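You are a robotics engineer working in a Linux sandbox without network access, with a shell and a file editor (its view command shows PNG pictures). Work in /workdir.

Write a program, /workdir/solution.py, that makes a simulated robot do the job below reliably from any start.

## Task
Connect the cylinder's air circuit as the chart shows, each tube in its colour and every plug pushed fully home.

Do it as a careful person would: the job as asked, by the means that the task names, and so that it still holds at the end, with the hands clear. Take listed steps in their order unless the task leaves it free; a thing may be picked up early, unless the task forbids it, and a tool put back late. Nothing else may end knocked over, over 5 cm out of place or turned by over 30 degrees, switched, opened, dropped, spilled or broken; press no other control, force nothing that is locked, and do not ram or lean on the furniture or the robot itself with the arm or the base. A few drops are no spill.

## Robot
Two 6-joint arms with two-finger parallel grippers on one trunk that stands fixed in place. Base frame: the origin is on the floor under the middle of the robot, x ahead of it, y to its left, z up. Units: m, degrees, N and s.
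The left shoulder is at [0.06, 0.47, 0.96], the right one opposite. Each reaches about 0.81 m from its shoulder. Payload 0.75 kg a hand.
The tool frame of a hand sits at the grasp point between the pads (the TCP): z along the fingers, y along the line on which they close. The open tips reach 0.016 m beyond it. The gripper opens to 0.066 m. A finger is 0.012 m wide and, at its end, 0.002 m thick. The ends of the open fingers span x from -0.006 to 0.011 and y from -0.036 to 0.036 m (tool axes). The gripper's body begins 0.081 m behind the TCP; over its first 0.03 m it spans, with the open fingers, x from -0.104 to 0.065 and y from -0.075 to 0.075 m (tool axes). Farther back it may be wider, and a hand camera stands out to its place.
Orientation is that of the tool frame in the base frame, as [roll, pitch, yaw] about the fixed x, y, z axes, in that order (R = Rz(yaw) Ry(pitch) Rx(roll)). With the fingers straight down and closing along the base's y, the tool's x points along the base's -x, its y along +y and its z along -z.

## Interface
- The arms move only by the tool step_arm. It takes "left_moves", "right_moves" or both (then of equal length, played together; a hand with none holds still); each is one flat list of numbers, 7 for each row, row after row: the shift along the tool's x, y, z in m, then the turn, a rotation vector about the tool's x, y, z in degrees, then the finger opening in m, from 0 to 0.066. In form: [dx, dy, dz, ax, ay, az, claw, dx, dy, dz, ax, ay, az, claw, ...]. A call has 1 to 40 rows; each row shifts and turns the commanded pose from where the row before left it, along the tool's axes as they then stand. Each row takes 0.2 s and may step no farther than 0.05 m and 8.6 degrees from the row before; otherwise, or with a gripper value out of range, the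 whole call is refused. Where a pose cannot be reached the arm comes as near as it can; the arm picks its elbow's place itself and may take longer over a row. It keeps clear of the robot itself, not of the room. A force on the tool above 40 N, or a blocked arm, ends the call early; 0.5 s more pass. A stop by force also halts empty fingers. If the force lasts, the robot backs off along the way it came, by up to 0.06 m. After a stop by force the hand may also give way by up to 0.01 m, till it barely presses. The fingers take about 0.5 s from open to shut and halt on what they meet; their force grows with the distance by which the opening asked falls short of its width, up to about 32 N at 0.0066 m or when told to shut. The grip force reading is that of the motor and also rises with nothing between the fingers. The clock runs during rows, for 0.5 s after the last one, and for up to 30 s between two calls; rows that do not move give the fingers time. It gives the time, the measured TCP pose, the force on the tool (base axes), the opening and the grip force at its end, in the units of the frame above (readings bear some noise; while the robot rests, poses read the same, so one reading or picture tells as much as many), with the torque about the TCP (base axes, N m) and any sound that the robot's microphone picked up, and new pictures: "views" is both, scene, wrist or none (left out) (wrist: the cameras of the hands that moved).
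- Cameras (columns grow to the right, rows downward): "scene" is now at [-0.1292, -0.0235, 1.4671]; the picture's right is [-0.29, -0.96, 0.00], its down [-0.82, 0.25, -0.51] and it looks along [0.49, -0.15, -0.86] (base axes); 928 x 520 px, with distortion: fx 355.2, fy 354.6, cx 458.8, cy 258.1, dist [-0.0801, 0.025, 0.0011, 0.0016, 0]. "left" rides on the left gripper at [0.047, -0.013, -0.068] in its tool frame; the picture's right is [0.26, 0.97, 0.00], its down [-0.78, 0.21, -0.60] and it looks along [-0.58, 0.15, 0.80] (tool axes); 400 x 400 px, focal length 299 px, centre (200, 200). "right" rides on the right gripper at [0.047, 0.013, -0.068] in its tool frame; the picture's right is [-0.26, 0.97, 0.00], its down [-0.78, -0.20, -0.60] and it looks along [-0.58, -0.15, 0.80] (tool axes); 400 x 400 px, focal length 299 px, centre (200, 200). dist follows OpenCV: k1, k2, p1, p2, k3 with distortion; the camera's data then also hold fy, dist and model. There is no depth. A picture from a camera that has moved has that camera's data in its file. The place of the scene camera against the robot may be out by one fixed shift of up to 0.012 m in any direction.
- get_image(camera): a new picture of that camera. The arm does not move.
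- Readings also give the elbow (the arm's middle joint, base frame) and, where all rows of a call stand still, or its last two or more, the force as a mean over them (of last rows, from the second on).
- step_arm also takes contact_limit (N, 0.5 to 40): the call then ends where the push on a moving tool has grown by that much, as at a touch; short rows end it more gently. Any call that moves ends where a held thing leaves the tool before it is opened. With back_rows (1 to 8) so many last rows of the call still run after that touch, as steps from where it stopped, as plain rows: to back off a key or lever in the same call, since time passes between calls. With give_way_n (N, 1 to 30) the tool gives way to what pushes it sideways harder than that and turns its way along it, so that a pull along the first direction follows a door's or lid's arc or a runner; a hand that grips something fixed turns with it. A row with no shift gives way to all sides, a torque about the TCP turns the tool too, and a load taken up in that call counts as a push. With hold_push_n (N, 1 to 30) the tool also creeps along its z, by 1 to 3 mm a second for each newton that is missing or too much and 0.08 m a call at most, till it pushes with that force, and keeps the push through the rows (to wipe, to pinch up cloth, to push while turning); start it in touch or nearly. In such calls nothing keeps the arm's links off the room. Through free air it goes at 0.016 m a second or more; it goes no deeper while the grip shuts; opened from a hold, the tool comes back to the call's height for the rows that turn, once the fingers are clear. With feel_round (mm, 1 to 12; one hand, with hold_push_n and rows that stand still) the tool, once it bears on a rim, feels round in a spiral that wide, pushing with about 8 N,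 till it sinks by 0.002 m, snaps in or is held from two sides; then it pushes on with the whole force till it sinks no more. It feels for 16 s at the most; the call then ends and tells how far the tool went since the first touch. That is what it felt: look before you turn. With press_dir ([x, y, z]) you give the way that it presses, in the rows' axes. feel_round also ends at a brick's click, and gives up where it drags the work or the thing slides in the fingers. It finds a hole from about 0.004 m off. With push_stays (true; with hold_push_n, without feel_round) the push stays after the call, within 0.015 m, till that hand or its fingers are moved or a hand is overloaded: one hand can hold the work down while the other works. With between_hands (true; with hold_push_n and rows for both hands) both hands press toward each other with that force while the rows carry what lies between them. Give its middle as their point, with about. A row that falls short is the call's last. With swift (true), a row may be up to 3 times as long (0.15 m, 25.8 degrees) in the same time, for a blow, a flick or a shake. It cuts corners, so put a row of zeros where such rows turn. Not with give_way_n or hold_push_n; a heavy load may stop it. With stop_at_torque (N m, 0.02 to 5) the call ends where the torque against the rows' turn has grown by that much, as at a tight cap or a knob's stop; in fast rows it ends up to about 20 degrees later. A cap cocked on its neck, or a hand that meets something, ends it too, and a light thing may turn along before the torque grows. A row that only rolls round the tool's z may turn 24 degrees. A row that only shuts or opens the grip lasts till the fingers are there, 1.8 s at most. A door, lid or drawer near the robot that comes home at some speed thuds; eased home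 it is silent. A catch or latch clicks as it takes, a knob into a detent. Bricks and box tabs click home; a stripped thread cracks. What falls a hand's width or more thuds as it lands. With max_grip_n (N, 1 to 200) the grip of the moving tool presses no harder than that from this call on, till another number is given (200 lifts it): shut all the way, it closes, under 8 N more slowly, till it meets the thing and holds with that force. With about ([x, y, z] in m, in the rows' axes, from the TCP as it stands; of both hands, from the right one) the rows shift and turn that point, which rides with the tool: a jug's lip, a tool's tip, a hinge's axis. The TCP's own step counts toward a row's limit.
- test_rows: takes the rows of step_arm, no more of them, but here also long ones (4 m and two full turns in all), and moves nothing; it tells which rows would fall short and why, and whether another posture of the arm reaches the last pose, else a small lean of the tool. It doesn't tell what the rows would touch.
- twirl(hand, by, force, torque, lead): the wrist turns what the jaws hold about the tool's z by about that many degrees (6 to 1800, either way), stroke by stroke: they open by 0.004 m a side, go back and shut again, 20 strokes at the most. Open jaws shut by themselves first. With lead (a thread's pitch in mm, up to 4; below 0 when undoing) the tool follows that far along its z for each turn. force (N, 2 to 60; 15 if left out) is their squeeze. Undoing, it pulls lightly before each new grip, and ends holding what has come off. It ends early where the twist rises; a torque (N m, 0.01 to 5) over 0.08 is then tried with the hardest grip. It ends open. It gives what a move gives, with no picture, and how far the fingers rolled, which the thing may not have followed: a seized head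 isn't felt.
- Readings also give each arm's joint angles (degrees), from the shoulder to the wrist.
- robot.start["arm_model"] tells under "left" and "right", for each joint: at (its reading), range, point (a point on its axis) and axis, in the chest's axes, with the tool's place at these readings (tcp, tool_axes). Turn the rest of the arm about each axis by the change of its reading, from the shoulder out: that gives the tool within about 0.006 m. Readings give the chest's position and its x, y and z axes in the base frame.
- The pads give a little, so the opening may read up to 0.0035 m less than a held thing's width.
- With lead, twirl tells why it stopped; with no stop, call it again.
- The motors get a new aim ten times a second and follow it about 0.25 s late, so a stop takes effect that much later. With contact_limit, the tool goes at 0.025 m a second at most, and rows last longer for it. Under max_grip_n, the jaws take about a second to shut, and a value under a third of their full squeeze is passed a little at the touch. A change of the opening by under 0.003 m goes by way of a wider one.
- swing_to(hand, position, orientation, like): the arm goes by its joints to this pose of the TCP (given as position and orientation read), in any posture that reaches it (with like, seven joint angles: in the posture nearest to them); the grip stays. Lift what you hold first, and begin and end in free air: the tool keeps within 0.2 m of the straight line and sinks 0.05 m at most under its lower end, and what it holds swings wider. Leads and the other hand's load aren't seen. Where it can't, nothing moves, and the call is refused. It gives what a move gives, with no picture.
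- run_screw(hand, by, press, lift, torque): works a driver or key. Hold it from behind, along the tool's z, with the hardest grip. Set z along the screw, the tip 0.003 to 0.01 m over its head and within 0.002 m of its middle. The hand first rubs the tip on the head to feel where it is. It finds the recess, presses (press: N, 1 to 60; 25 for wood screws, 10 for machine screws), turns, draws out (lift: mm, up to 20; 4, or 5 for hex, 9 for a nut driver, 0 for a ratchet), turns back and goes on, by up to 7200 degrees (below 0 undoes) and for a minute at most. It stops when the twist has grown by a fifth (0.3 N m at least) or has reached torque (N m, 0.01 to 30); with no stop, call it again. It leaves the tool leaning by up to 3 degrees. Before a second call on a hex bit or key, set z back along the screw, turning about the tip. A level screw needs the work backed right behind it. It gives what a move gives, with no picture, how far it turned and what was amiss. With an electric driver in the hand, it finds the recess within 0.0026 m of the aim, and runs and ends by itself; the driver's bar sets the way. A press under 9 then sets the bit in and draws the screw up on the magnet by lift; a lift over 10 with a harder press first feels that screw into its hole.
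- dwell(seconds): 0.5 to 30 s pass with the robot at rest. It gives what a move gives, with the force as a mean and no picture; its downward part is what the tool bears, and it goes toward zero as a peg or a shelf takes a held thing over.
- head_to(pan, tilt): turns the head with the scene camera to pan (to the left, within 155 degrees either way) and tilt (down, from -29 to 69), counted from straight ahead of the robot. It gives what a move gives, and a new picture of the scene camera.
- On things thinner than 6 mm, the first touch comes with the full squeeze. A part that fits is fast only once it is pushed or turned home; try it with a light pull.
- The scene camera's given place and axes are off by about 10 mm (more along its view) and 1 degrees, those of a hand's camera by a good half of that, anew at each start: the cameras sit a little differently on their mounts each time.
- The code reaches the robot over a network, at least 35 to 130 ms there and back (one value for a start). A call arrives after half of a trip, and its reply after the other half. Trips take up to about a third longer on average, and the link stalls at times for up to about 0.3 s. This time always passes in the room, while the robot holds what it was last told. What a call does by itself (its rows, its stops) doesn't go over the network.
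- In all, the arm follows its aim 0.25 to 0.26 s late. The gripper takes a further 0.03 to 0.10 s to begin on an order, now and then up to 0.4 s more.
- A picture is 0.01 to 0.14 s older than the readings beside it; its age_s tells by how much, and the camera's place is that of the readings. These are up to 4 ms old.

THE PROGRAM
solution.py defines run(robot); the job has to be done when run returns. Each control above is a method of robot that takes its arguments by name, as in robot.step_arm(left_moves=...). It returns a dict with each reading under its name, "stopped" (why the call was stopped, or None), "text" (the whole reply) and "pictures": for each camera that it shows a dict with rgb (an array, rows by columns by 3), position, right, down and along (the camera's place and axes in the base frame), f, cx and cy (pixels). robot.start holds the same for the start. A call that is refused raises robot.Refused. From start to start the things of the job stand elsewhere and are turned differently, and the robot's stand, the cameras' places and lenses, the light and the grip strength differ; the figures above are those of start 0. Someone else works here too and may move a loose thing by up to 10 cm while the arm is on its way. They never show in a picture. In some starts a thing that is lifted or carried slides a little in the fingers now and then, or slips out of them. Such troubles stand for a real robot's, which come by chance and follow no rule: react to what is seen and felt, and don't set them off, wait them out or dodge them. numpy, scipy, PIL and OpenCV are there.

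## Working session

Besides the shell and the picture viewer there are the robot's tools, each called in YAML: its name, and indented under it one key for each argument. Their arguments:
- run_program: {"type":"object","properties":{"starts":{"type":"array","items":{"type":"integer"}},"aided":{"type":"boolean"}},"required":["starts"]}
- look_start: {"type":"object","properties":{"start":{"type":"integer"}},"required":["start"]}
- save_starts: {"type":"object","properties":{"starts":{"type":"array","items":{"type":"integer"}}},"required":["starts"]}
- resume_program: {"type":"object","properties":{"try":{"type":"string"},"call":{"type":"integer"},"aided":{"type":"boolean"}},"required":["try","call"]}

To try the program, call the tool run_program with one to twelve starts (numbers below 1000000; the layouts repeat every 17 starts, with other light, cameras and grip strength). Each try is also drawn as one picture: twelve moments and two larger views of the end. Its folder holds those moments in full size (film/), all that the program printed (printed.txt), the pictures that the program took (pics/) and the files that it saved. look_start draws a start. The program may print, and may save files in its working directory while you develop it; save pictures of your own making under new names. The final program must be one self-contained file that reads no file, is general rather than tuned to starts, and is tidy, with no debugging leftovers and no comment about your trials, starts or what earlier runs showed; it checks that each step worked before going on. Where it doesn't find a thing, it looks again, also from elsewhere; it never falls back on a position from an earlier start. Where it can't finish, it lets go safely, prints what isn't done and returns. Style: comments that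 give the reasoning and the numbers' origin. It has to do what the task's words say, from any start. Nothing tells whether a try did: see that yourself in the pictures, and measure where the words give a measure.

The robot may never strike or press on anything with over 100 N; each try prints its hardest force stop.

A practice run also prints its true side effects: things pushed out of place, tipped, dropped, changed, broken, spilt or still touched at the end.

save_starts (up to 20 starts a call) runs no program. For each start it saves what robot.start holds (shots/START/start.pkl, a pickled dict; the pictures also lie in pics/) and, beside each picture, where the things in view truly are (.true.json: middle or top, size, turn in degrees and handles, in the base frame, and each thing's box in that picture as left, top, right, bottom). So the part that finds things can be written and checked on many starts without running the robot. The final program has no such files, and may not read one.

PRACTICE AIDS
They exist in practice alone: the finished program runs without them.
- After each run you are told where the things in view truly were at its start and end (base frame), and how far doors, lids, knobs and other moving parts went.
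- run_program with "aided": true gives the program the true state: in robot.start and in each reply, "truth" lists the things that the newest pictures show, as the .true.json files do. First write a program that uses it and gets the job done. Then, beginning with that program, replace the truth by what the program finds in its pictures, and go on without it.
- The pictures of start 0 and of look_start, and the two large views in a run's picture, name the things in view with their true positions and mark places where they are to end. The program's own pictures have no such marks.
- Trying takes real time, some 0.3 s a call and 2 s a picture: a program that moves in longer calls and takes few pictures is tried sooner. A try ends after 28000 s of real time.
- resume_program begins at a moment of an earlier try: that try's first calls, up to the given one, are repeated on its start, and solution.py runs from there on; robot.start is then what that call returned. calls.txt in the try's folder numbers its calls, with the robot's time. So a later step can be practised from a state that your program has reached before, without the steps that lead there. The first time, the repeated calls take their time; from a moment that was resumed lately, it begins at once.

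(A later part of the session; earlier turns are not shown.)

```bash
cd /workdir; ls dev dev/parts runs | head -100; wc -l dev/parts/*.py; cat dev/build.sh; cat /tmp/t1.py
```

```text
dev:
ba0.py
ba1.py
base0.py
build.sh
devhooks.py
edit.py
exp
ins.py
lib.py
mont.py
names.py
parts
parts_024
plot.py
portset.py
pushes.py
tails.py

dev/parts:
10_geometry.py
20_arm.py
30_bench.py
35_plan.py
40_vision.py
50_hand.py
60_job.py

runs:
002_start0
003_start0
004_start0
005_start0
006_start0
007_start0
008_start0
008_start5
009_start0
010_start0
010_start7
011_start0
011_start17
011_start34
012_start0
013_start0
013_start2
014_start0
014_start2
015_start0
015_start1
015_start10
015_start13
015_start15
015_start16
015_start2
015_start3
015_start6
015_start7
016_start0
016_start7
017_start0
017_start7
018_start7
019_start0
019_start7
020_start0
020_start7
021_start0
022_start0
022_start13
022_start15
022_start16
022_start3
023_start103
023_start104
023_start106
023_start107
023_start108
023_start109
023_start110
023_start111
023_start112
023_start15
023_start16
023_start3
024_start110
024_start111
024_start113
024_start114
024_start115
024_start116
024_start119
024_start15
024_start16
024_start3
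   76 dev/parts/10_geometry.py
  275 dev/parts/20_arm.py
  124 dev/parts/30_bench.py
  199 dev/parts/35_plan.py
  405 dev/parts/40_vision.py
  424 dev/parts/50_hand.py
  276 dev/parts/60_job.py
 1779 total
#!/bin/bash
# build.sh dev [experiment.py] | build.sh
cd /workdir/dev
if [ -n "$1" ]; then cat parts/*.py devhooks.py $2 > ../solution.py; else cat parts/*.py | grep -v '#D$' > ../solution.py; fi
python3 -m py_compile ../solution.py
import sys; sys.path.insert(0,'/workdir/dev')
from lib import *
ns={}; load_parts(ns); globals().update({k:v for k,v in ns.items() if not k.startswith('__')})
ns['dbg']=lambda *a:None; ns['dbg_pic']=lambda *a:None; ns['mm']=mm
def scene(f):
    view=View(pic(f))
    origin=find_marked(view,BOARD_MARKS,(0.25,0.65),(-0.35,0.3),PORT_TOP,[0])[1]
    origin,turn,match=fit_board(view,origin,view.place,0.008,0.8)
    view.axes,view.place=turn.T@view.axes,view.place+UP*(PORT_TOP-origin[2]); origin[2]=PORT_TOP
    return view,Bench(origin,*find_chart(view,origin)[1:])
if __name__=='__main__':
    view,b=scene('runs/024_start16/pics/091_scene.png'); b.plugged={'R'}
    for m,p in find_lying(view,'red',b)[:12]: print('%.2f'%m,mm(p.middle-b.origin),round(bearing(p.tip)))
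    ray=view.rays(np.array([[230+620/2.6,130+572/2.6]]))[0]
    levels = np.arange(PORT_TOP - 0.013, TABLE - 0.001, -0.002)
    line = view.place + np.outer((levels + PLUG_RADIUS - view.place[2]) / ray[2], ray)
    for l,p in zip(levels,line): print(round(l,3),mm(p-b.origin),b.height(p))
```

```bash
cd /workdir; cat dev/parts/10_geometry.py dev/parts/20_arm.py
```

```text
"""Connects the cylinder's air circuit: five tubes, each plug pushed into its port until it snaps.

The scene camera finds the board, the chart and the loose plugs. Neither it nor the arms' readings are exact
enough for a 6 mm bore. So a hand's camera measures each plug before and after the grasp, the plug is steered to
its port in that same camera's pictures, and the last millimetre is found by feel.

A tube's first plug is carried so that its other plug comes to lie where it can be grasped well. A plug that lies
badly for the arm that reaches its port is first handed over in mid-air, or laid down elsewhere. After each step
the bench is looked at anew, and what has not worked is tried in another way.

Units are m, degrees and N, in the base frame unless stated. Costs have no unit; they only rank choices.
"""

from collections import namedtuple
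from itertools import product

import cv2
import numpy as np
from scipy.optimize import least_squares
from scipy.spatial.transform import Rotation

# ---------------------------------------------------------------------------------------------------- Geometry

UP = np.array([0.0, 0.0, 1.0])
NO_TURN = np.eye(3)


def unit(v):
    return v / np.linalg.norm(v, axis=-1, keepdims=True)


def distance(a, b):
    return np.linalg.norm(a - b)


def rot_y(degrees):
    c, s = np.cos(np.radians(degrees)), np.sin(np.radians(degrees))
    return np.array([[c, 0, s], [0, 1, 0], [-s, 0, c]])


def rot_z(degrees):
    c, s = np.cos(np.radians(degrees)), np.sin(np.radians(degrees))
    return np.array([[c, -s, 0], [s, c, 0], [0, 0, 1]])


def rot_about(vector):
    """Rotation matrix of a rotation vector in radians."""
    return cv2.Rodrigues(np.asarray(vector, float))[0]


def rot_vector(matrix):
    """Rotation vector, in radians, of a rotation matrix."""
    return cv2.Rodrigues(matrix)[0].ravel()


def bearing(v):
    return np.degrees(np.arctan2(v[1], v[0]))


def heading(degrees):
    return rot_z(degrees)[:, 0]


def at_height(point, height):
    return np.r_[point[:2], height]


def angle_between(a, b):
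    return np.degrees(np.arccos(np.clip(unit(a) @ unit(b), -1, 1)))


def leaning(azimuth, lean):
    """Tool axes with the fingers leaning from straight down toward an azimuth, camera underneath."""
    return rot_z(azimuth) @ rot_y(180 - lean)


# ---------------------------------------------------------------------------------------------------- The arms

# Link lengths and joint ranges, from robot.start["arm_model"]; its third joint is fixed and left out.
UPPER_ARM, ELBOW_CRANK, FOREARM, WRIST_TO_TCP = 0.3059, 11.31, 0.300, 0.1997
SHOULDER = {"left": np.array([0.06, 0.47, 0.96]), "right": np.array([0.06, -0.47, 0.96])}
MIRROR = {"left": np.array([-1, 1, 1, -1, 1, -1]), "right": np.ones(6)}
JOINT_LOW = np.array([-170, -98, 24, -168, -100, -170])
JOINT_HIGH = np.array([170, 67, 168, 168, 121, 170])
# How stiff the joints are, in N m per radian: the ratio of their torque to their lag behind the aim.
STIFFNESS = np.array([290, 230, 200, 40, 140, 40.0])
# Just under what step_arm allows for a row, and the most rows in a call.
ROW_SHIFT, ROW_TURN, MOST_ROWS = 0.049, 8.5, 40
WIDE_OPEN = 0.066


def forward(hand, joints):
    """TCP, tool axes and wrist at these joint angles."""
    q = joints * MIRROR[hand]
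    axes = rot_z(q[0])
    elbow = SHOULDER[hand] + (axes @ rot_y(q[1] + ELBOW_CRANK))[:, 2] * UPPER_ARM
    axes = axes @ rot_y(q[1] + q[2])
    wrist = elbow + axes[:, 2] * FOREARM
    axes = axes @ rot_z(q[3]) @ rot_y(q[4]) @ rot_z(q[5])
    return wrist + axes[:, 2] * WRIST_TO_TCP, axes, wrist


def inverse(hand, place, axes, near=None):
    """Joint angles for a pose, of the two wrist postures the one nearer to `near`; None if out of reach."""
    reach = place - axes[:, 2] * WRIST_TO_TCP - SHOULDER[hand]
    d = np.linalg.norm(reach)
    if not 0.05 < d < UPPER_ARM + FOREARM:
        return None
    bend = np.degrees(np.arccos((d * d - UPPER_ARM**2 - FOREARM**2) / (2 * UPPER_ARM * FOREARM)))
    rise = np.degrees(np.arccos(reach[2] / d) - np.arccos((d * d + UPPER_ARM**2 - FOREARM**2) / (2 * d * UPPER_ARM)))
    m = (rot_z(bearing(reach)) @ rot_y(rise + bend)).T @ axes
    roll, pitch = bearing(m[:, 2]), np.degrees(np.arccos(np.clip(m[2, 2], -1, 1)))
    spin = bearing(((rot_z(roll) @ rot_y(pitch)).T @ m)[:, 0])
    found = []
    for wrist in ((roll, pitch, spin), (roll + 180, -pitch, spin + 180)):
        q = np.array([bearing(reach), rise - ELBOW_CRANK, bend + ELBOW_CRANK, *wrist]) * MIRROR[hand]
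        q[3:] = (q[3:] + 180) % 360 - 180
        if np.all((JOINT_LOW <= q) & (q <= JOINT_HIGH)):
            found.append(q)
    near = np.zeros(6) if near is None else near
    return min(found, key=lambda q: np.abs(q - near)[3:].sum() + abs(q[3]), default=None)


def jacobian(hand, joints):
    """Shift of the TCP (rows 0-2) and turn of the tool (rows 3-5) for each radian of each joint."""
    place, axes, _ = forward(hand, joints)
    columns = []
    for step in np.eye(6) * 0.01:
        p, a, _ = forward(hand, joints + step)
        columns.append(np.r_[p - place, rot_vector(a @ axes.T)] / np.radians(0.01))
    return np.array(columns).T


def with_wrist_fixed(hand, joints, place):
    """These joint angles with the first three changed so that the TCP is at `place`."""
    q = joints.copy()
    for _ in range(12):
        miss = place - forward(hand, q)[0]
        if np.linalg.norm(miss) < 1e-5:
            break
        q[:3] += np.clip(np.degrees(np.linalg.lstsq(jacobian(hand, q)[:3, :3], miss, rcond=0.02)[0]), -8, 8)
        q = np.clip(q, JOINT_LOW, JOINT_HIGH)
    return q


class Arm:
    """One arm, moved by its joints so that their friction and give can be allowed for.

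    A joint only starts to turn once its aim leads it by the friction's dead band. So each aim
    is the wanted angle, plus that lead toward the side the joint is to turn to, plus a bias
    (sag and the like) that is learned from where each free move came to rest.
    """

    def __init__(self, robot, hand):
        self.robot, self.hand = robot, hand
        self.bias, self.side = np.zeros(6), np.zeros(6)
        # A plug snaps as it latches, and pops if it is torn out again.
        self.snapped = self.popped = False
        self.wanted = self.joint_readings(robot.start)
        self.read(robot.start)
        self.opening = self.gap
        self.command, self.aim, self.command_known = (self.place, self.axes), self.joints, True

    def joint_readings(self, reply):
        return np.delete(reply[self.hand + "_joint angles"], 2).astype(float)

    def read(self, reply):
        hand, self.reply = self.hand, reply
        self.snapped |= "snap" in str(reply.get("heard"))
        self.popped |= "pop" in str(reply.get("heard"))
        self.place = np.array(reply[hand + "_position"])
        self.axes = Rotation.from_euler("xyz", reply[hand + "_orientation"], degrees=True).as_matrix()
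        self.gap = reply[hand + "_finger_gap"]
        self.force, self.moment = np.array(reply[hand + "_force"]), np.array(reply[hand + "_moment"])
        q = self.joint_readings(reply)
        # With the wrist nearly straight its two roll joints trade angles freely; that is no error.
        if np.abs(q - self.wanted)[[3, 5]].max() < 15:
            q[[3, 5]] = self.wanted[[3, 5]]
        # The joint readings are rounded to 0.1 degrees, 1 mm at the hand; the TCP's reading is finer.
        self.joints = with_wrist_fixed(hand, q, self.place)

    def azimuth_to(self, point):
        return bearing(point - SHOULDER[self.hand])

    def dead_band(self, joints):
        """Lag at which each joint starts to turn, in degrees; the shoulder's grows with the arm's weight on it."""
        lever = np.linalg.norm((forward(self.hand, joints)[2] - SHOULDER[self.hand])[:2])
        return np.array([0.1, 2.1 * lever, 0.25, 0.0, 0.15, 0.0])

    def send(self, aims):
        """Plays joint aims as rows of step_arm; False if the robot stopped early.

        The robot rounds rows to 0.1 mm and 0.01 degrees. They are rounded here first, so that
        the commanded pose, from which each row starts, stays known.
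        """
        rows = []
        place, axes = self.command
        for aim in aims:
            goal, goal_axes, _ = forward(self.hand, aim)
            angle = np.degrees(np.linalg.norm(rot_vector(axes.T @ goal_axes)))
            for to_go in range(int(1 + max(distance(goal, place) / ROW_SHIFT, angle / ROW_TURN)), 0, -1):
                shift = np.round((goal - place) @ axes / to_go, 4)
                turn = np.round(np.degrees(rot_vector(axes.T @ goal_axes)) / to_go, 2)
                rows.append([*shift, *turn, self.opening])
                place, axes = place + axes @ shift, axes @ rot_about(np.radians(turn))
        self.command, self.aim = (place, axes), aims[-1]
        for first in range(0, len(rows), MOST_ROWS):
            moves = [float(x) for row in rows[first:first + MOST_ROWS] for x in row]
            self.read(self.robot.step_arm(**{self.hand + "_moves": moves}))
            if self.reply["stopped"] or "out of reach" in self.reply["text"]:
                self.rest()
                return False
        return True

    def set_fingers(self, opening, rows=1):
        self.opening = opening
        self.send([self.aim] * rows)

    def wait(self, seconds):
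        self.read(self.robot.dwell(seconds=seconds))

    def rest(self):
        """After a move that the robot ended by itself, its command is where the hand is."""
        self.wanted = self.joint_readings(self.reply)
        self.command, self.aim = (self.place, self.axes), self.joints

    def feel_round(self):
        """Lets the robot feel for a hole under the hand. If that ends without a stop, the command is left unknown."""
        moves = {self.hand + "_moves": [0, 0, 0, 0, 0, 0, self.opening] * 5}
        down = -UP @ self.command[1]
        self.read(self.robot.step_arm(**moves, hold_push_n=5, feel_round=4, press_dir=down.tolist()))
        self.rest()
        self.command_known = bool(self.reply["stopped"])

    def resume(self):
        """Takes up free movement from where the hand is. An unknown command is guessed, until a swing sets it."""
        self.wanted = self.joints
        if not self.command_known:
            self.aim = self.joints + self.bias
            self.command = forward(self.hand, self.aim)[:2]

    def swing(self, joints):
        """Goes to these joint angles by an absolute command, which also clears what error the rows have summed up."""
        place, axes, _ = forward(self.hand, joints + self.bias)
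        orientation = Rotation.from_matrix(axes).as_euler("xyz", degrees=True)
        try:
            reply = self.robot.swing_to(hand=self.hand, position=place.tolist(), orientation=orientation.tolist(),
                                        like=np.insert(joints, 2, 0).tolist())
        except self.robot.Refused:
            return
        self.wanted = joints
        self.read(reply)
        self.command, self.aim, self.command_known = (place, axes), joints + self.bias, True
        if reply["stopped"]:
            self.rest()

    def follow(self, path, press=None):
        """Moves through joint angles. With `press` (N) the hand may meet something, and bears down on it that hard."""
        aims, anchor = [], self.joints.copy()
        for q in path:
            # Steps that move the hand by less than about 0.5 mm are not worth reversing a joint for.
            turning = np.abs(q - anchor) > [0.03, 0.12, 0.06, 0.1, 0.1, 0.1]
            self.side[turning] = np.sign(q - anchor)[turning]
            anchor[turning] = q[turning]
            aims.append(q + self.bias + self.side * self.dead_band(q))
        if press:
            aims[-1] = aims[-1] - np.degrees(jacobian(self.hand, path[-1])[2] * press / STIFFNESS)
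        self.wanted = path[-1]
        done = self.send(aims)
        if done and press is None and self.command_known:
            self.bias = np.clip(self.bias + (self.wanted - self.joints) * [1, 1, 1, 0, 0.5, 0], -3, 3)
        return done

    def bear(self, upward, lever, sway=0.0):
        """Shifts the aim so that the hand, touching at `lever` from the TCP, is pushed up with this force.

        The arm is far stiffer along its reach than up and down, so an aim that merely lies lower would
        also push sideways. Friction still leaves some 8 N of side force unknown; a sideways push
        of `sway` N that goes round twice passes through the point where there is none.
        """
        j = jacobian(self.hand, self.joints)

        def lead(force, moment):
            return np.degrees(j.T @ np.r_[force, moment] / STIFFNESS)

        turning = np.linalg.solve(j[:3, :3], -UP) * np.sign(upward)
        friction = np.r_[np.tanh(2 * turning), 0, 0, 0] * self.dead_band(self.joints)
        centre = self.aim + friction + lead(self.force - UP * upward, self.moment - np.cross(lever, UP * upward))
        # The circle swells and dies away, and is narrower across the arm, where there is less friction.
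        reach = rot_z(self.azimuth_to(self.place))
        circle = [reach @ (heading(60 * i) * [1, 0.6, 0]) * sway * min(1, i / 2, (14 - i) / 3)
                  for i in range(15 if sway else 1)]
        return self.send([centre + lead(force, np.cross(lever, force)) for force in circle])

    def path_to(self, place, goal, start, step):
        """Joint path on which the TCP goes straight to `place` while the wrist turns evenly to its angles in `goal`."""
        q, path = start, []
        begin, wrist = forward(self.hand, start)[0], start[3:].copy()
        n = int(1 + max(distance(place, begin) / step, distance(goal[3:], wrist) / 6))
        for i in range(1, n + 1):
            q = np.r_[q[:3], wrist + (goal[3:] - wrist) * i / n]
            q = with_wrist_fixed(self.hand, q, begin + (place - begin) * i / n)
            path.append(q)
        return path

    def pursue(self, plan):
        """Follows the path that `plan` gives, planning anew if the robot breaks off where the wrist is straight."""
        for _ in range(5):
            path = plan()
            if path and self.follow(path):
                return True
            if not path or self.reply["stopped"]:
                break
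        return False

    def travel(self, place, axes, step=0.025):
        """Straight to a pose, by `step` a row. False if it is not reached."""
        def plan():
            goal = inverse(self.hand, place, axes, self.joints)
            return None if goal is None else self.path_to(place, goal, self.joints, step)

        return self.pursue(plan)

    def nearby(self, place, turn=(0, 0, 0)):
        """Joint angles for a place close by, with the tool turned a little from how it was last wanted.

        The solution is damped and cares little for yaw, as the wrist is often nearly straight, where it cannot yaw.
        """
        q, weights = self.wanted.copy(), np.array([1, 1, 1, 0.1, 0.1, 0.02])
        axes = rot_about(turn) @ forward(self.hand, q)[1]
        for _ in range(3):
            j = jacobian(self.hand, q) * weights[:, None]
            p, a, _ = forward(self.hand, q)
            miss = np.r_[place - p, rot_vector(axes @ a.T)] * weights
            q += np.degrees(np.linalg.solve(j.T @ j + 0.02**2 * np.eye(6), j.T @ miss))
        return with_wrist_fixed(self.hand, np.clip(q, JOINT_LOW, JOINT_HIGH), place)

    def settle(self, place, across=0.0007, height=0.0015):
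        """Small moves until the TCP reads within these distances of `place`. False if the hand runs into something."""
        for _ in range(5):
            miss = place - self.place
            if np.hypot(*miss[:2]) < across and abs(miss[2]) < height:
                break
            # Reversing the shoulder for a small error of height would spoil more than it mends.
            self.follow([self.nearby(place - UP * miss[2] * (abs(miss[2]) < height))])
            # Friction alone reads as up to 15 N.
            if self.reply["stopped"] or self.force[2] > 15:
                return False
        return True
```

```bash
cd /workdir; cat dev/parts/30_bench.py dev/parts/35_plan.py
```

```text
# ---------------------------------------------------------------------------------------------------- The bench

# The circuit on the chart: tube colour and its two ports. M is the main valve, P the push-button valve,
# A and B the distributor, C and R the cylinder's ends. Far ports come first, so that no tube arches in their way.
CIRCUIT = [("red", "R", "M2"), ("red", "C", "M4"), ("yellow", "M14", "P2"), ("blue", "P1", "A"), ("blue", "M1", "B")]
PORT_COLOUR = {name: colour for colour, *ports in CIRCUIT for name in ports}

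# The board is one fixed assembly, square to the bench; only its place varies. Its measures, from the hand
# cameras' pictures, are in mm from the top of port M14: ports as (x, y), parts as (x0, x1, y0, y1, top).
TABLE, PORT_TOP = 0.740, 0.791
PORTS = {name: np.array([x, y, 0]) / 1000 for name, (x, y) in {
    "M14": (0, 0), "M1": (-26, -64), "M4": (26, -42), "M2": (26, -88), "C": (140, 69), "R": (140, -51),
    "P2": (50, 102), "P1": (50, 144), "B": (-35, 114), "A": (-35, 164)}.items()}
PARTS = {name: np.array(box) / 1000 for name, box in {
    "plate": (-100, 173, -135, 220, -35), "valve": (-56, 42, -109, 17, -13), "silencers": (-78, -56, -92, -35, -18),
    "button valve": (17, 66, 77, 205, -13), "button": (34, 66, 170, 202, 10), "distributor": (-63, -17, 88, 185, -13),
    "hose": (-92, -63, 170, 186, -15), "cylinder": (112, 150, -110, 88, -13)}.items()}
BOARD_MIDDLE, PARTS_TOP = np.array([0.04, 0.04, 0]), PORT_TOP - 0.013
COLLAR_RADIUS, BORE_RING_RADIUS = 0.0075, 0.0039

# The chart is 0.42 m wide and leans back by 30 degrees, whose tangent is 0.57.
CHART_HALF_WIDTH, CHART_LEAN = 0.21, 0.57
# The robot's own deck, with the margin that test_rows keeps from it.
DECK_FRONT, DECK_TOP = 0.178, 0.86

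# A plug is a coloured sleeve, a hex nut and a stem, measured in the hand cameras' pictures. Its middle is where
# sleeve and nut meet, and its tip lies TIP ahead of that.
SLEEVE, PLUG_RADIUS, TIP, STEM = 0.018, 0.0063, 0.020, 0.012
SLEEVE_CENTRE = 0.0095
# A tube lets its free plug lie this far from the port of the other. Held up, that plug hangs below and ahead.
TETHER, HANGS_BELOW, HANGS_AHEAD = 0.31, 0.33, 0.06
# The two corners of a finger's end in the tool frame, the one on the camera's side first.
FINGERTIP = np.array([[0.0072, 0, 0.016], [-0.0022, 0, 0.016]])

Plug = namedtuple("Plug", "middle tip")


def sleeve_of(plug):
    return plug.middle - plug.tip * SLEEVE_CENTRE


def lie_alike(a, b):
    """Whether two sightings are of one plug that has not moved, within the scene camera's scatter."""
    return distance(a.middle, b.middle) < 0.012 and angle_between(a.tip, b.tip) < 30


def hand_points(hand, opening):
    """Points on the outside of a hand, in its tool frame; the first eight are the fingertips' corners.

    In order: the wedge-shaped fingers, the camera, the fingers' rail, the gripper's motor and the wrist.
    """
    def box(xs, ys, zs):
        return list(product(xs, ys, zs))

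    points = []
    for share in (0, 0.15, 0.3, 0.5, 0.75, 1):
        x, y = FINGERTIP[:, 0] + np.array([0.024, -0.027]) * share, opening / 2 + 0.002 + 0.028 * share
        points += box(x, (-y, -opening / 2, opening / 2, y), [FINGERTIP[0, 2] - 0.074 * share])
    camera = -0.013 if hand == "left" else 0.013
    points += box((0.04, 0.065), camera + np.array([-0.012, 0, 0.012]), (-0.068, -0.09))
    points += box((-0.02, 0.02), np.linspace(-0.075, 0.075, 11), (-0.081, -0.108))
    points += box((-0.12, -0.1, -0.08, -0.05), (-0.02, -0.007, 0.007, 0.02), (-0.107, -0.13, -0.15))
    points += box((-0.035, 0.035), (-0.035, 0, 0.035), (-0.13, -0.16, -0.19, -0.22))
    return np.array(points)


class Bench:
    """Where the board is, which ports are plugged, and how high things stand on the bench."""

    def __init__(self, origin, chart, chart_yaw, plugged=()):
        self.origin, self.chart, self.chart_yaw, self.plugged = origin, chart, chart_yaw, set(plugged)
        # Ports in which a plug may stand without being latched.
        self.doubtful = set()
        # Grasps that have failed, each with its plug.
        self.missed = []

    def port(self, name):
        return self.origin + PORTS[name]

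    def anchor(self, ports):
        """The one of a tube's ports that is plugged already, or None."""
        return next((name for name in ports if name in self.plugged), None)

    def fixed_colour(self, colour):
        """Points on what might be taken for a lying plug of this colour: seated plugs, collars, the supply hose."""
        seated = [self.port(name) + UP * height for name in self.plugged for height in (0.013, 0.021)
                  if PORT_COLOUR[name] == colour]
        if colour != "blue":
            return seated
        hose = [self.origin + np.array([x, 178, z]) / 1000 for x, z in ((-66, -22), (-75, -22), (-84, -24), (-87, -32))]
        return seated + [self.port(name) - UP * 0.003 for name in PORTS] + hose

    def height(self, points, margin=0.0):
        """Top of what stands under each point or within `margin` of it."""
        ports = [(x - 0.008, x + 0.008, y - 0.008, y + 0.008, 0.035 * (name in self.plugged))
                 for name, (x, y, _) in PORTS.items()]
        x0, x1, y0, y1, top = np.array([*PARTS.values(), *ports]).T
        x, y = np.moveaxis(points[..., None, :2] - self.origin[:2], -1, 0)
        wide = np.asarray(margin)[..., None]
        over = (x0 - wide < x) & (x < x1 + wide) & (y0 - wide < y) & (y < y1 + wide)
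        # The chart's place is only known to 0.01 m.
        behind, along, _ = np.moveaxis((points - self.chart) @ rot_z(self.chart_yaw), -1, 0)
        chart = TABLE + (behind + margin + 0.01) / CHART_LEAN * (np.abs(along) < CHART_HALF_WIDTH + margin + 0.01)
        deck = DECK_TOP * (points[..., 0] < DECK_FRONT + margin)
        return np.maximum.reduce([np.where(over, PORT_TOP + top, TABLE).max(-1), chart, deck])

    def is_open_table(self, point):
        """Whether a point is well clear of the board, the chart and the bench's edges.

        Those are 0.27 m in front of the board's middle and over 0.5 m to either side.
        """
        x, y, _ = point - self.origin - BOARD_MIDDLE
        return x > -0.2 and abs(y) < 0.47 and self.height(point, 0.03) <= TABLE

    def clearance(self, hand, place, axes, opening, slack=0.003):
        """Least height of the hand, its fingertips apart, over what is within `slack` of it.

        The hand's orientation may be off by some 5 degrees, so the slack grows by 0.08 of the distance from the TCP.
        """
        local = hand_points(hand, opening)[8:]
        points = place + local @ axes.T
        return (points[:, 2] - self.height(points, slack + 0.08 * np.linalg.norm(local, axis=1))).min()


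# ---------------------------------------------------------------------------------------------------- Planning

# The fingers' slant to a plug, the best first. At the port it is also their lean from upright.
# Below 50 the gripper's motor meets the table at the grasp; above 66 the camera no longer sees the port.
PLUGGING_SLANTS = (55, 52, 58, 61, 64, 66)
# This leaves 7 mm on either side of the sleeve.
GRASP_OPENING = 0.026
# Where there is no room for that, a plug can still be fetched out with the fingers less open: by its sleeve,
# by the tube right behind it or by its stem. As (along, opening, the slants that keep the fingers off the rest).
TIGHT_GRIPS = ((0, 0.019, (75, 90, 105)), (-0.019, 0.014, (75, 90)), (0.0255, 0.014, (90, 105)))
# What it costs that there is no grasp at all: more than the most awkward one.
NO_GRASP = 12

# `flipped` has the camera on the side of the plug's tube. `swing` is how far the hand is turned off the plug's
# direction; the closing pads bring the plug into line. `roll` leans the hand to one side. `along` moves the
# grasp from the sleeve toward the tip, and `slack` is the room kept beside the fingers.
Grasp = namedtuple("Grasp", "cost hand slant flipped swing roll along opening slack",
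                   defaults=(False, 0, 0, 0, GRASP_OPENING, 0.003))
# A way to hold a plug, whatever its place.
Way = namedtuple("Way", "cost hand slant flipped")
# A hand, the port it plugs into, the ways to hold the plug for that, and where the tube's other plug is to lie.
Route = namedtuple("Route", "cost hand port ways site")

# Ways to hold a plug that is only handed over, and ways to hold one that is only laid somewhere better.
LIFTING_WAYS = [Way(abs(slant - 65) / 15, hand, slant, False) for hand in SHOULDER for slant in (65, 55, 75, 90)]
CARRYING_WAYS = [Way(abs(slant - 90) / 15, hand, slant, flipped) for hand in SHOULDER
                 for flipped, slants in ((False, (90, 75, 105, 60)), (True, (90, 75, 105))) for slant in slants]


def ways_of(hand, ways):
    return [way for way in ways if way.hand == hand]


def within_reach(hand, place, axes):
    """Whether the arm reaches a pose with some degrees of each joint to spare for the small moves that follow."""
    q, spare = inverse(hand, place, axes), np.array([5, 3, 6, 8, 5, 8])
    return q is not None and np.all((JOINT_LOW + spare <= q) & (q <= JOINT_HIGH - spare))


def seat(slant, flipped=False):
    """A plug, in the tool frame, that is well gripped with the fingers at `slant` to it.

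    The fingertips reach past its axis by nearly its radius, and stay 3 mm behind the nut:
    gripped by the nut, which is wider than the sleeve, a plug pivots at a light touch.
    """
    s, c = np.sin(np.radians(slant)), np.cos(np.radians(slant))
    tip, below = np.array([[s, 0, c], [-c, 0, s]]) * [-1 if flipped else 1, 1, 1]
    return Plug(tip * ((FINGERTIP @ tip).max() + 0.003) + below * ((FINGERTIP @ below).max() - 0.0057), tip)


def approach(bench, hand, name, slant):
    """Azimuth from which this hand has room to push a plug into a port at this slant, or None.

    If it can, the wrist stays bent by 10 degrees: when it is straight, feeling for the bore sets it spinning.
    """
    port = bench.port(name)
    for least_bend, turn in product((10, 0), (0, -6, 6, -12, 12, -18, 18)):
        azimuth = bearing(port - SHOULDER[hand]) + turn
        axes = leaning(azimuth, slant)
        place = port + UP * (TIP - STEM) - axes @ seat(slant).middle
        if (within_reach(hand, place, axes) and within_reach(hand, place + UP * 0.06, axes)
                and abs(inverse(hand, place, axes)[4]) >= least_bend
                and bench.clearance(hand, place, axes, GRASP_OPENING) > 0.006):
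            return azimuth
    return None


def plugging_ways(bench, name):
    """The ways to hold a plug in which it can go straight on into this port."""
    return [Way(abs(slant - PLUGGING_SLANTS[0]) / 5, hand, slant, False)
            for hand, slant in product(SHOULDER, PLUGGING_SLANTS) if approach(bench, hand, name, slant) is not None]


def grasp_pose(plug, grasp):
    """TCP and tool axes for a grasp of this plug."""
    tip = rot_z(grasp.swing) @ plug.tip
    above = rot_about(tip * np.radians(grasp.roll)) @ unit(UP - tip * tip[2])
    s, c = np.sin(np.radians(grasp.slant)), np.cos(np.radians(grasp.slant))
    z, x = c * tip - s * above, (s * tip + c * above) * (-1 if grasp.flipped else 1)
    axes = np.c_[x, np.cross(z, x), z]
    return plug.middle + plug.tip * grasp.along - axes @ seat(grasp.slant, grasp.flipped).middle, axes


def can_grasp(bench, plug, grasp):
    """Whether a grasp, and the look from above it, are in reach, with only the fingertips near the bench."""
    place, axes = grasp_pose(plug, grasp)
    if not all(within_reach(grasp.hand, place + UP * height, axes) for height in (0, 0.07)):
        return False
    fingertips = place + hand_points(grasp.hand, grasp.opening)[:8] @ axes.T
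    return ((fingertips[:, 2] - bench.height(fingertips, grasp.slack)).min() > -0.004
            and bench.clearance(grasp.hand, place, axes, grasp.opening, grasp.slack) > 0.003 + max(grasp.slack, 0))


def tight_grasps(ways):
    """Grasps for a cramped place. As a last resort the fingers may brush the board: they are wedges, and give."""
    choices = product(ways, (0, -12, 12), (0, -12, 12, -24, 24), TIGHT_GRIPS, (0.002, 0, -0.003))
    return [Grasp(way.cost + 5 + abs(swing) / 8 + abs(roll) / 12 - 1500 * slack, *way[1:], swing, roll, *grip, slack)
            for way, swing, roll, (*grip, slants), slack in choices if way.slant in slants]


def best_grasp(bench, plug, ways, rolls=(0, -8, 8), tight=False):
    """The most forgiving grasp, held in one of these ways, that is in reach and clear; or None."""
    choices = [Grasp(way.cost + (swing / 12) ** 2 + abs(roll) / 5, *way[1:], swing, roll)
               for way, swing, roll in product(ways, (0, -10, 10, -20, 20, -28, 28), rolls)]
    if tight:
        choices += tight_grasps(ways)
    missed = [old for where, old in bench.missed if lie_alike(where, plug)]

    def cost(new):
        """A grasp much like one that has failed here gives way to others."""
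        return new.cost + 3 * sum((old.hand, old.along, old.opening) == (new.hand, new.along, new.opening)
                                  and abs(old.swing - new.swing) + abs(old.slant - new.slant) <= 10 for old in missed)

    possible = (grasp for grasp in sorted(choices, key=cost) if can_grasp(bench, plug, grasp))
    return next((grasp._replace(cost=cost(grasp)) for grasp in possible), None)


def turned(plug, degrees):
    return Plug(plug.middle, rot_z(degrees) @ plug.tip)


def grasp_cost(bench, plug, ways):
    grasp = best_grasp(bench, plug, ways, rolls=(0,))
    return grasp.cost if grasp else NO_GRASP


def hanging_pose(hand, point):
    """TCP and azimuth from which a tube's free plug hangs at this point."""
    azimuth = bearing(point - SHOULDER[hand])
    return point - heading(azimuth) * HANGS_AHEAD + UP * HANGS_BELOW, azimuth


def landing(site):
    """Where to set a free plug down, to be dragged to a site; dragging turns it to point away from its port."""
    return site.middle + site.tip * 0.05


def over_landing(site):
    """Where the free plug hangs before it comes down aslant, so that it topples with its tip away from the port."""
    return landing(site) + site.tip * 0.035 + UP * 0.045


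def can_hang(hand, site):
    place, azimuth = hanging_pose(hand, over_landing(site))
    axes = leaning(azimuth, PLUGGING_SLANTS[0])
    return all(within_reach(hand, place + UP * height, axes) for height in (-0.03, 0.02))


def tail_sites(bench, anchor, ways, radius):
    """Where, at this distance from port `anchor` and pointing away from it, a plug is grasped in one of these ways.

    Gives (cost, plug), the best first. A plug only lands near where it is aimed, and turned by
    some 25 degrees, so each site counts by its surroundings.
    """
    def cost(site):
        if not (bench.is_open_table(site.middle) and bench.is_open_table(landing(site))):
            return NO_GRASP
        return np.mean([grasp_cost(bench, turned(site, turn), ways) for turn in (-25, 0, 25)])

    centre = at_height(bench.port(anchor), TABLE + PLUG_RADIUS)
    sites = [Plug(centre + heading(a) * radius, heading(a)) for a in range(0, 360, 10)]
    costs = np.array([cost(site) for site in sites])
    around = (np.roll(costs, 1) + 2 * costs + np.roll(costs, -1)) / 4
    return [(around[i], sites[i]) for i in np.argsort(around) if costs[i] < NO_GRASP]


def resting_sites(bench, anchor, ways):
    """Like tail_sites, for a plug that a hand lays down. That of a loose tube goes beside the board, pointing at it."""
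    if anchor:
        return tail_sites(bench, anchor, ways, TETHER - 0.03)
    centre = at_height(bench.origin + BOARD_MIDDLE, TABLE + PLUG_RADIUS)
    sites = [Plug(centre + [x, 0.25 * side, 0], heading(turn - 90 * side))
             for side, x, turn in product((-1, 1), (-0.09, -0.04, 0.01), (-25, 0, 25))]
    rated = [(grasp_cost(bench, site, ways), site) for site in sites]
    return sorted((pair for pair in rated if pair[0] < NO_GRASP), key=lambda pair: pair[0])


def laying_site(bench, sites, way):
    """The best of these sites, turned a little if need be, at which a plug held in this way can be laid; or None."""
    rated = [(cost + abs(turn) / 8, turned(site, turn)) for cost, site in sites for turn in (0, -15, 15, -30, 30)]
    rated.sort(key=lambda pair: pair[0])
    return next((pair for pair in rated if can_grasp(bench, pair[1], Grasp(*way))), None)


def routes(bench, ports):
    """The routes that a tube's next plug can take."""
    free, found = [name for name in ports if name not in bench.plugged], []
    for name in free:
        ways, sites = plugging_ways(bench, name), [(0, None)]
        for other in set(free) - {name}:
            after = Bench(bench.origin, bench.chart, bench.chart_yaw, bench.plugged | {name})
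            sites = tail_sites(after, name, plugging_ways(after, other), TETHER)
        for hand in SHOULDER:
            best = next(((cost, site) for cost, site in sites if site is None or can_hang(hand, site)), None)
            if best and ways_of(hand, ways):
                found.append(Route(best[0], hand, name, ways_of(hand, ways), best[1]))
    return found
```

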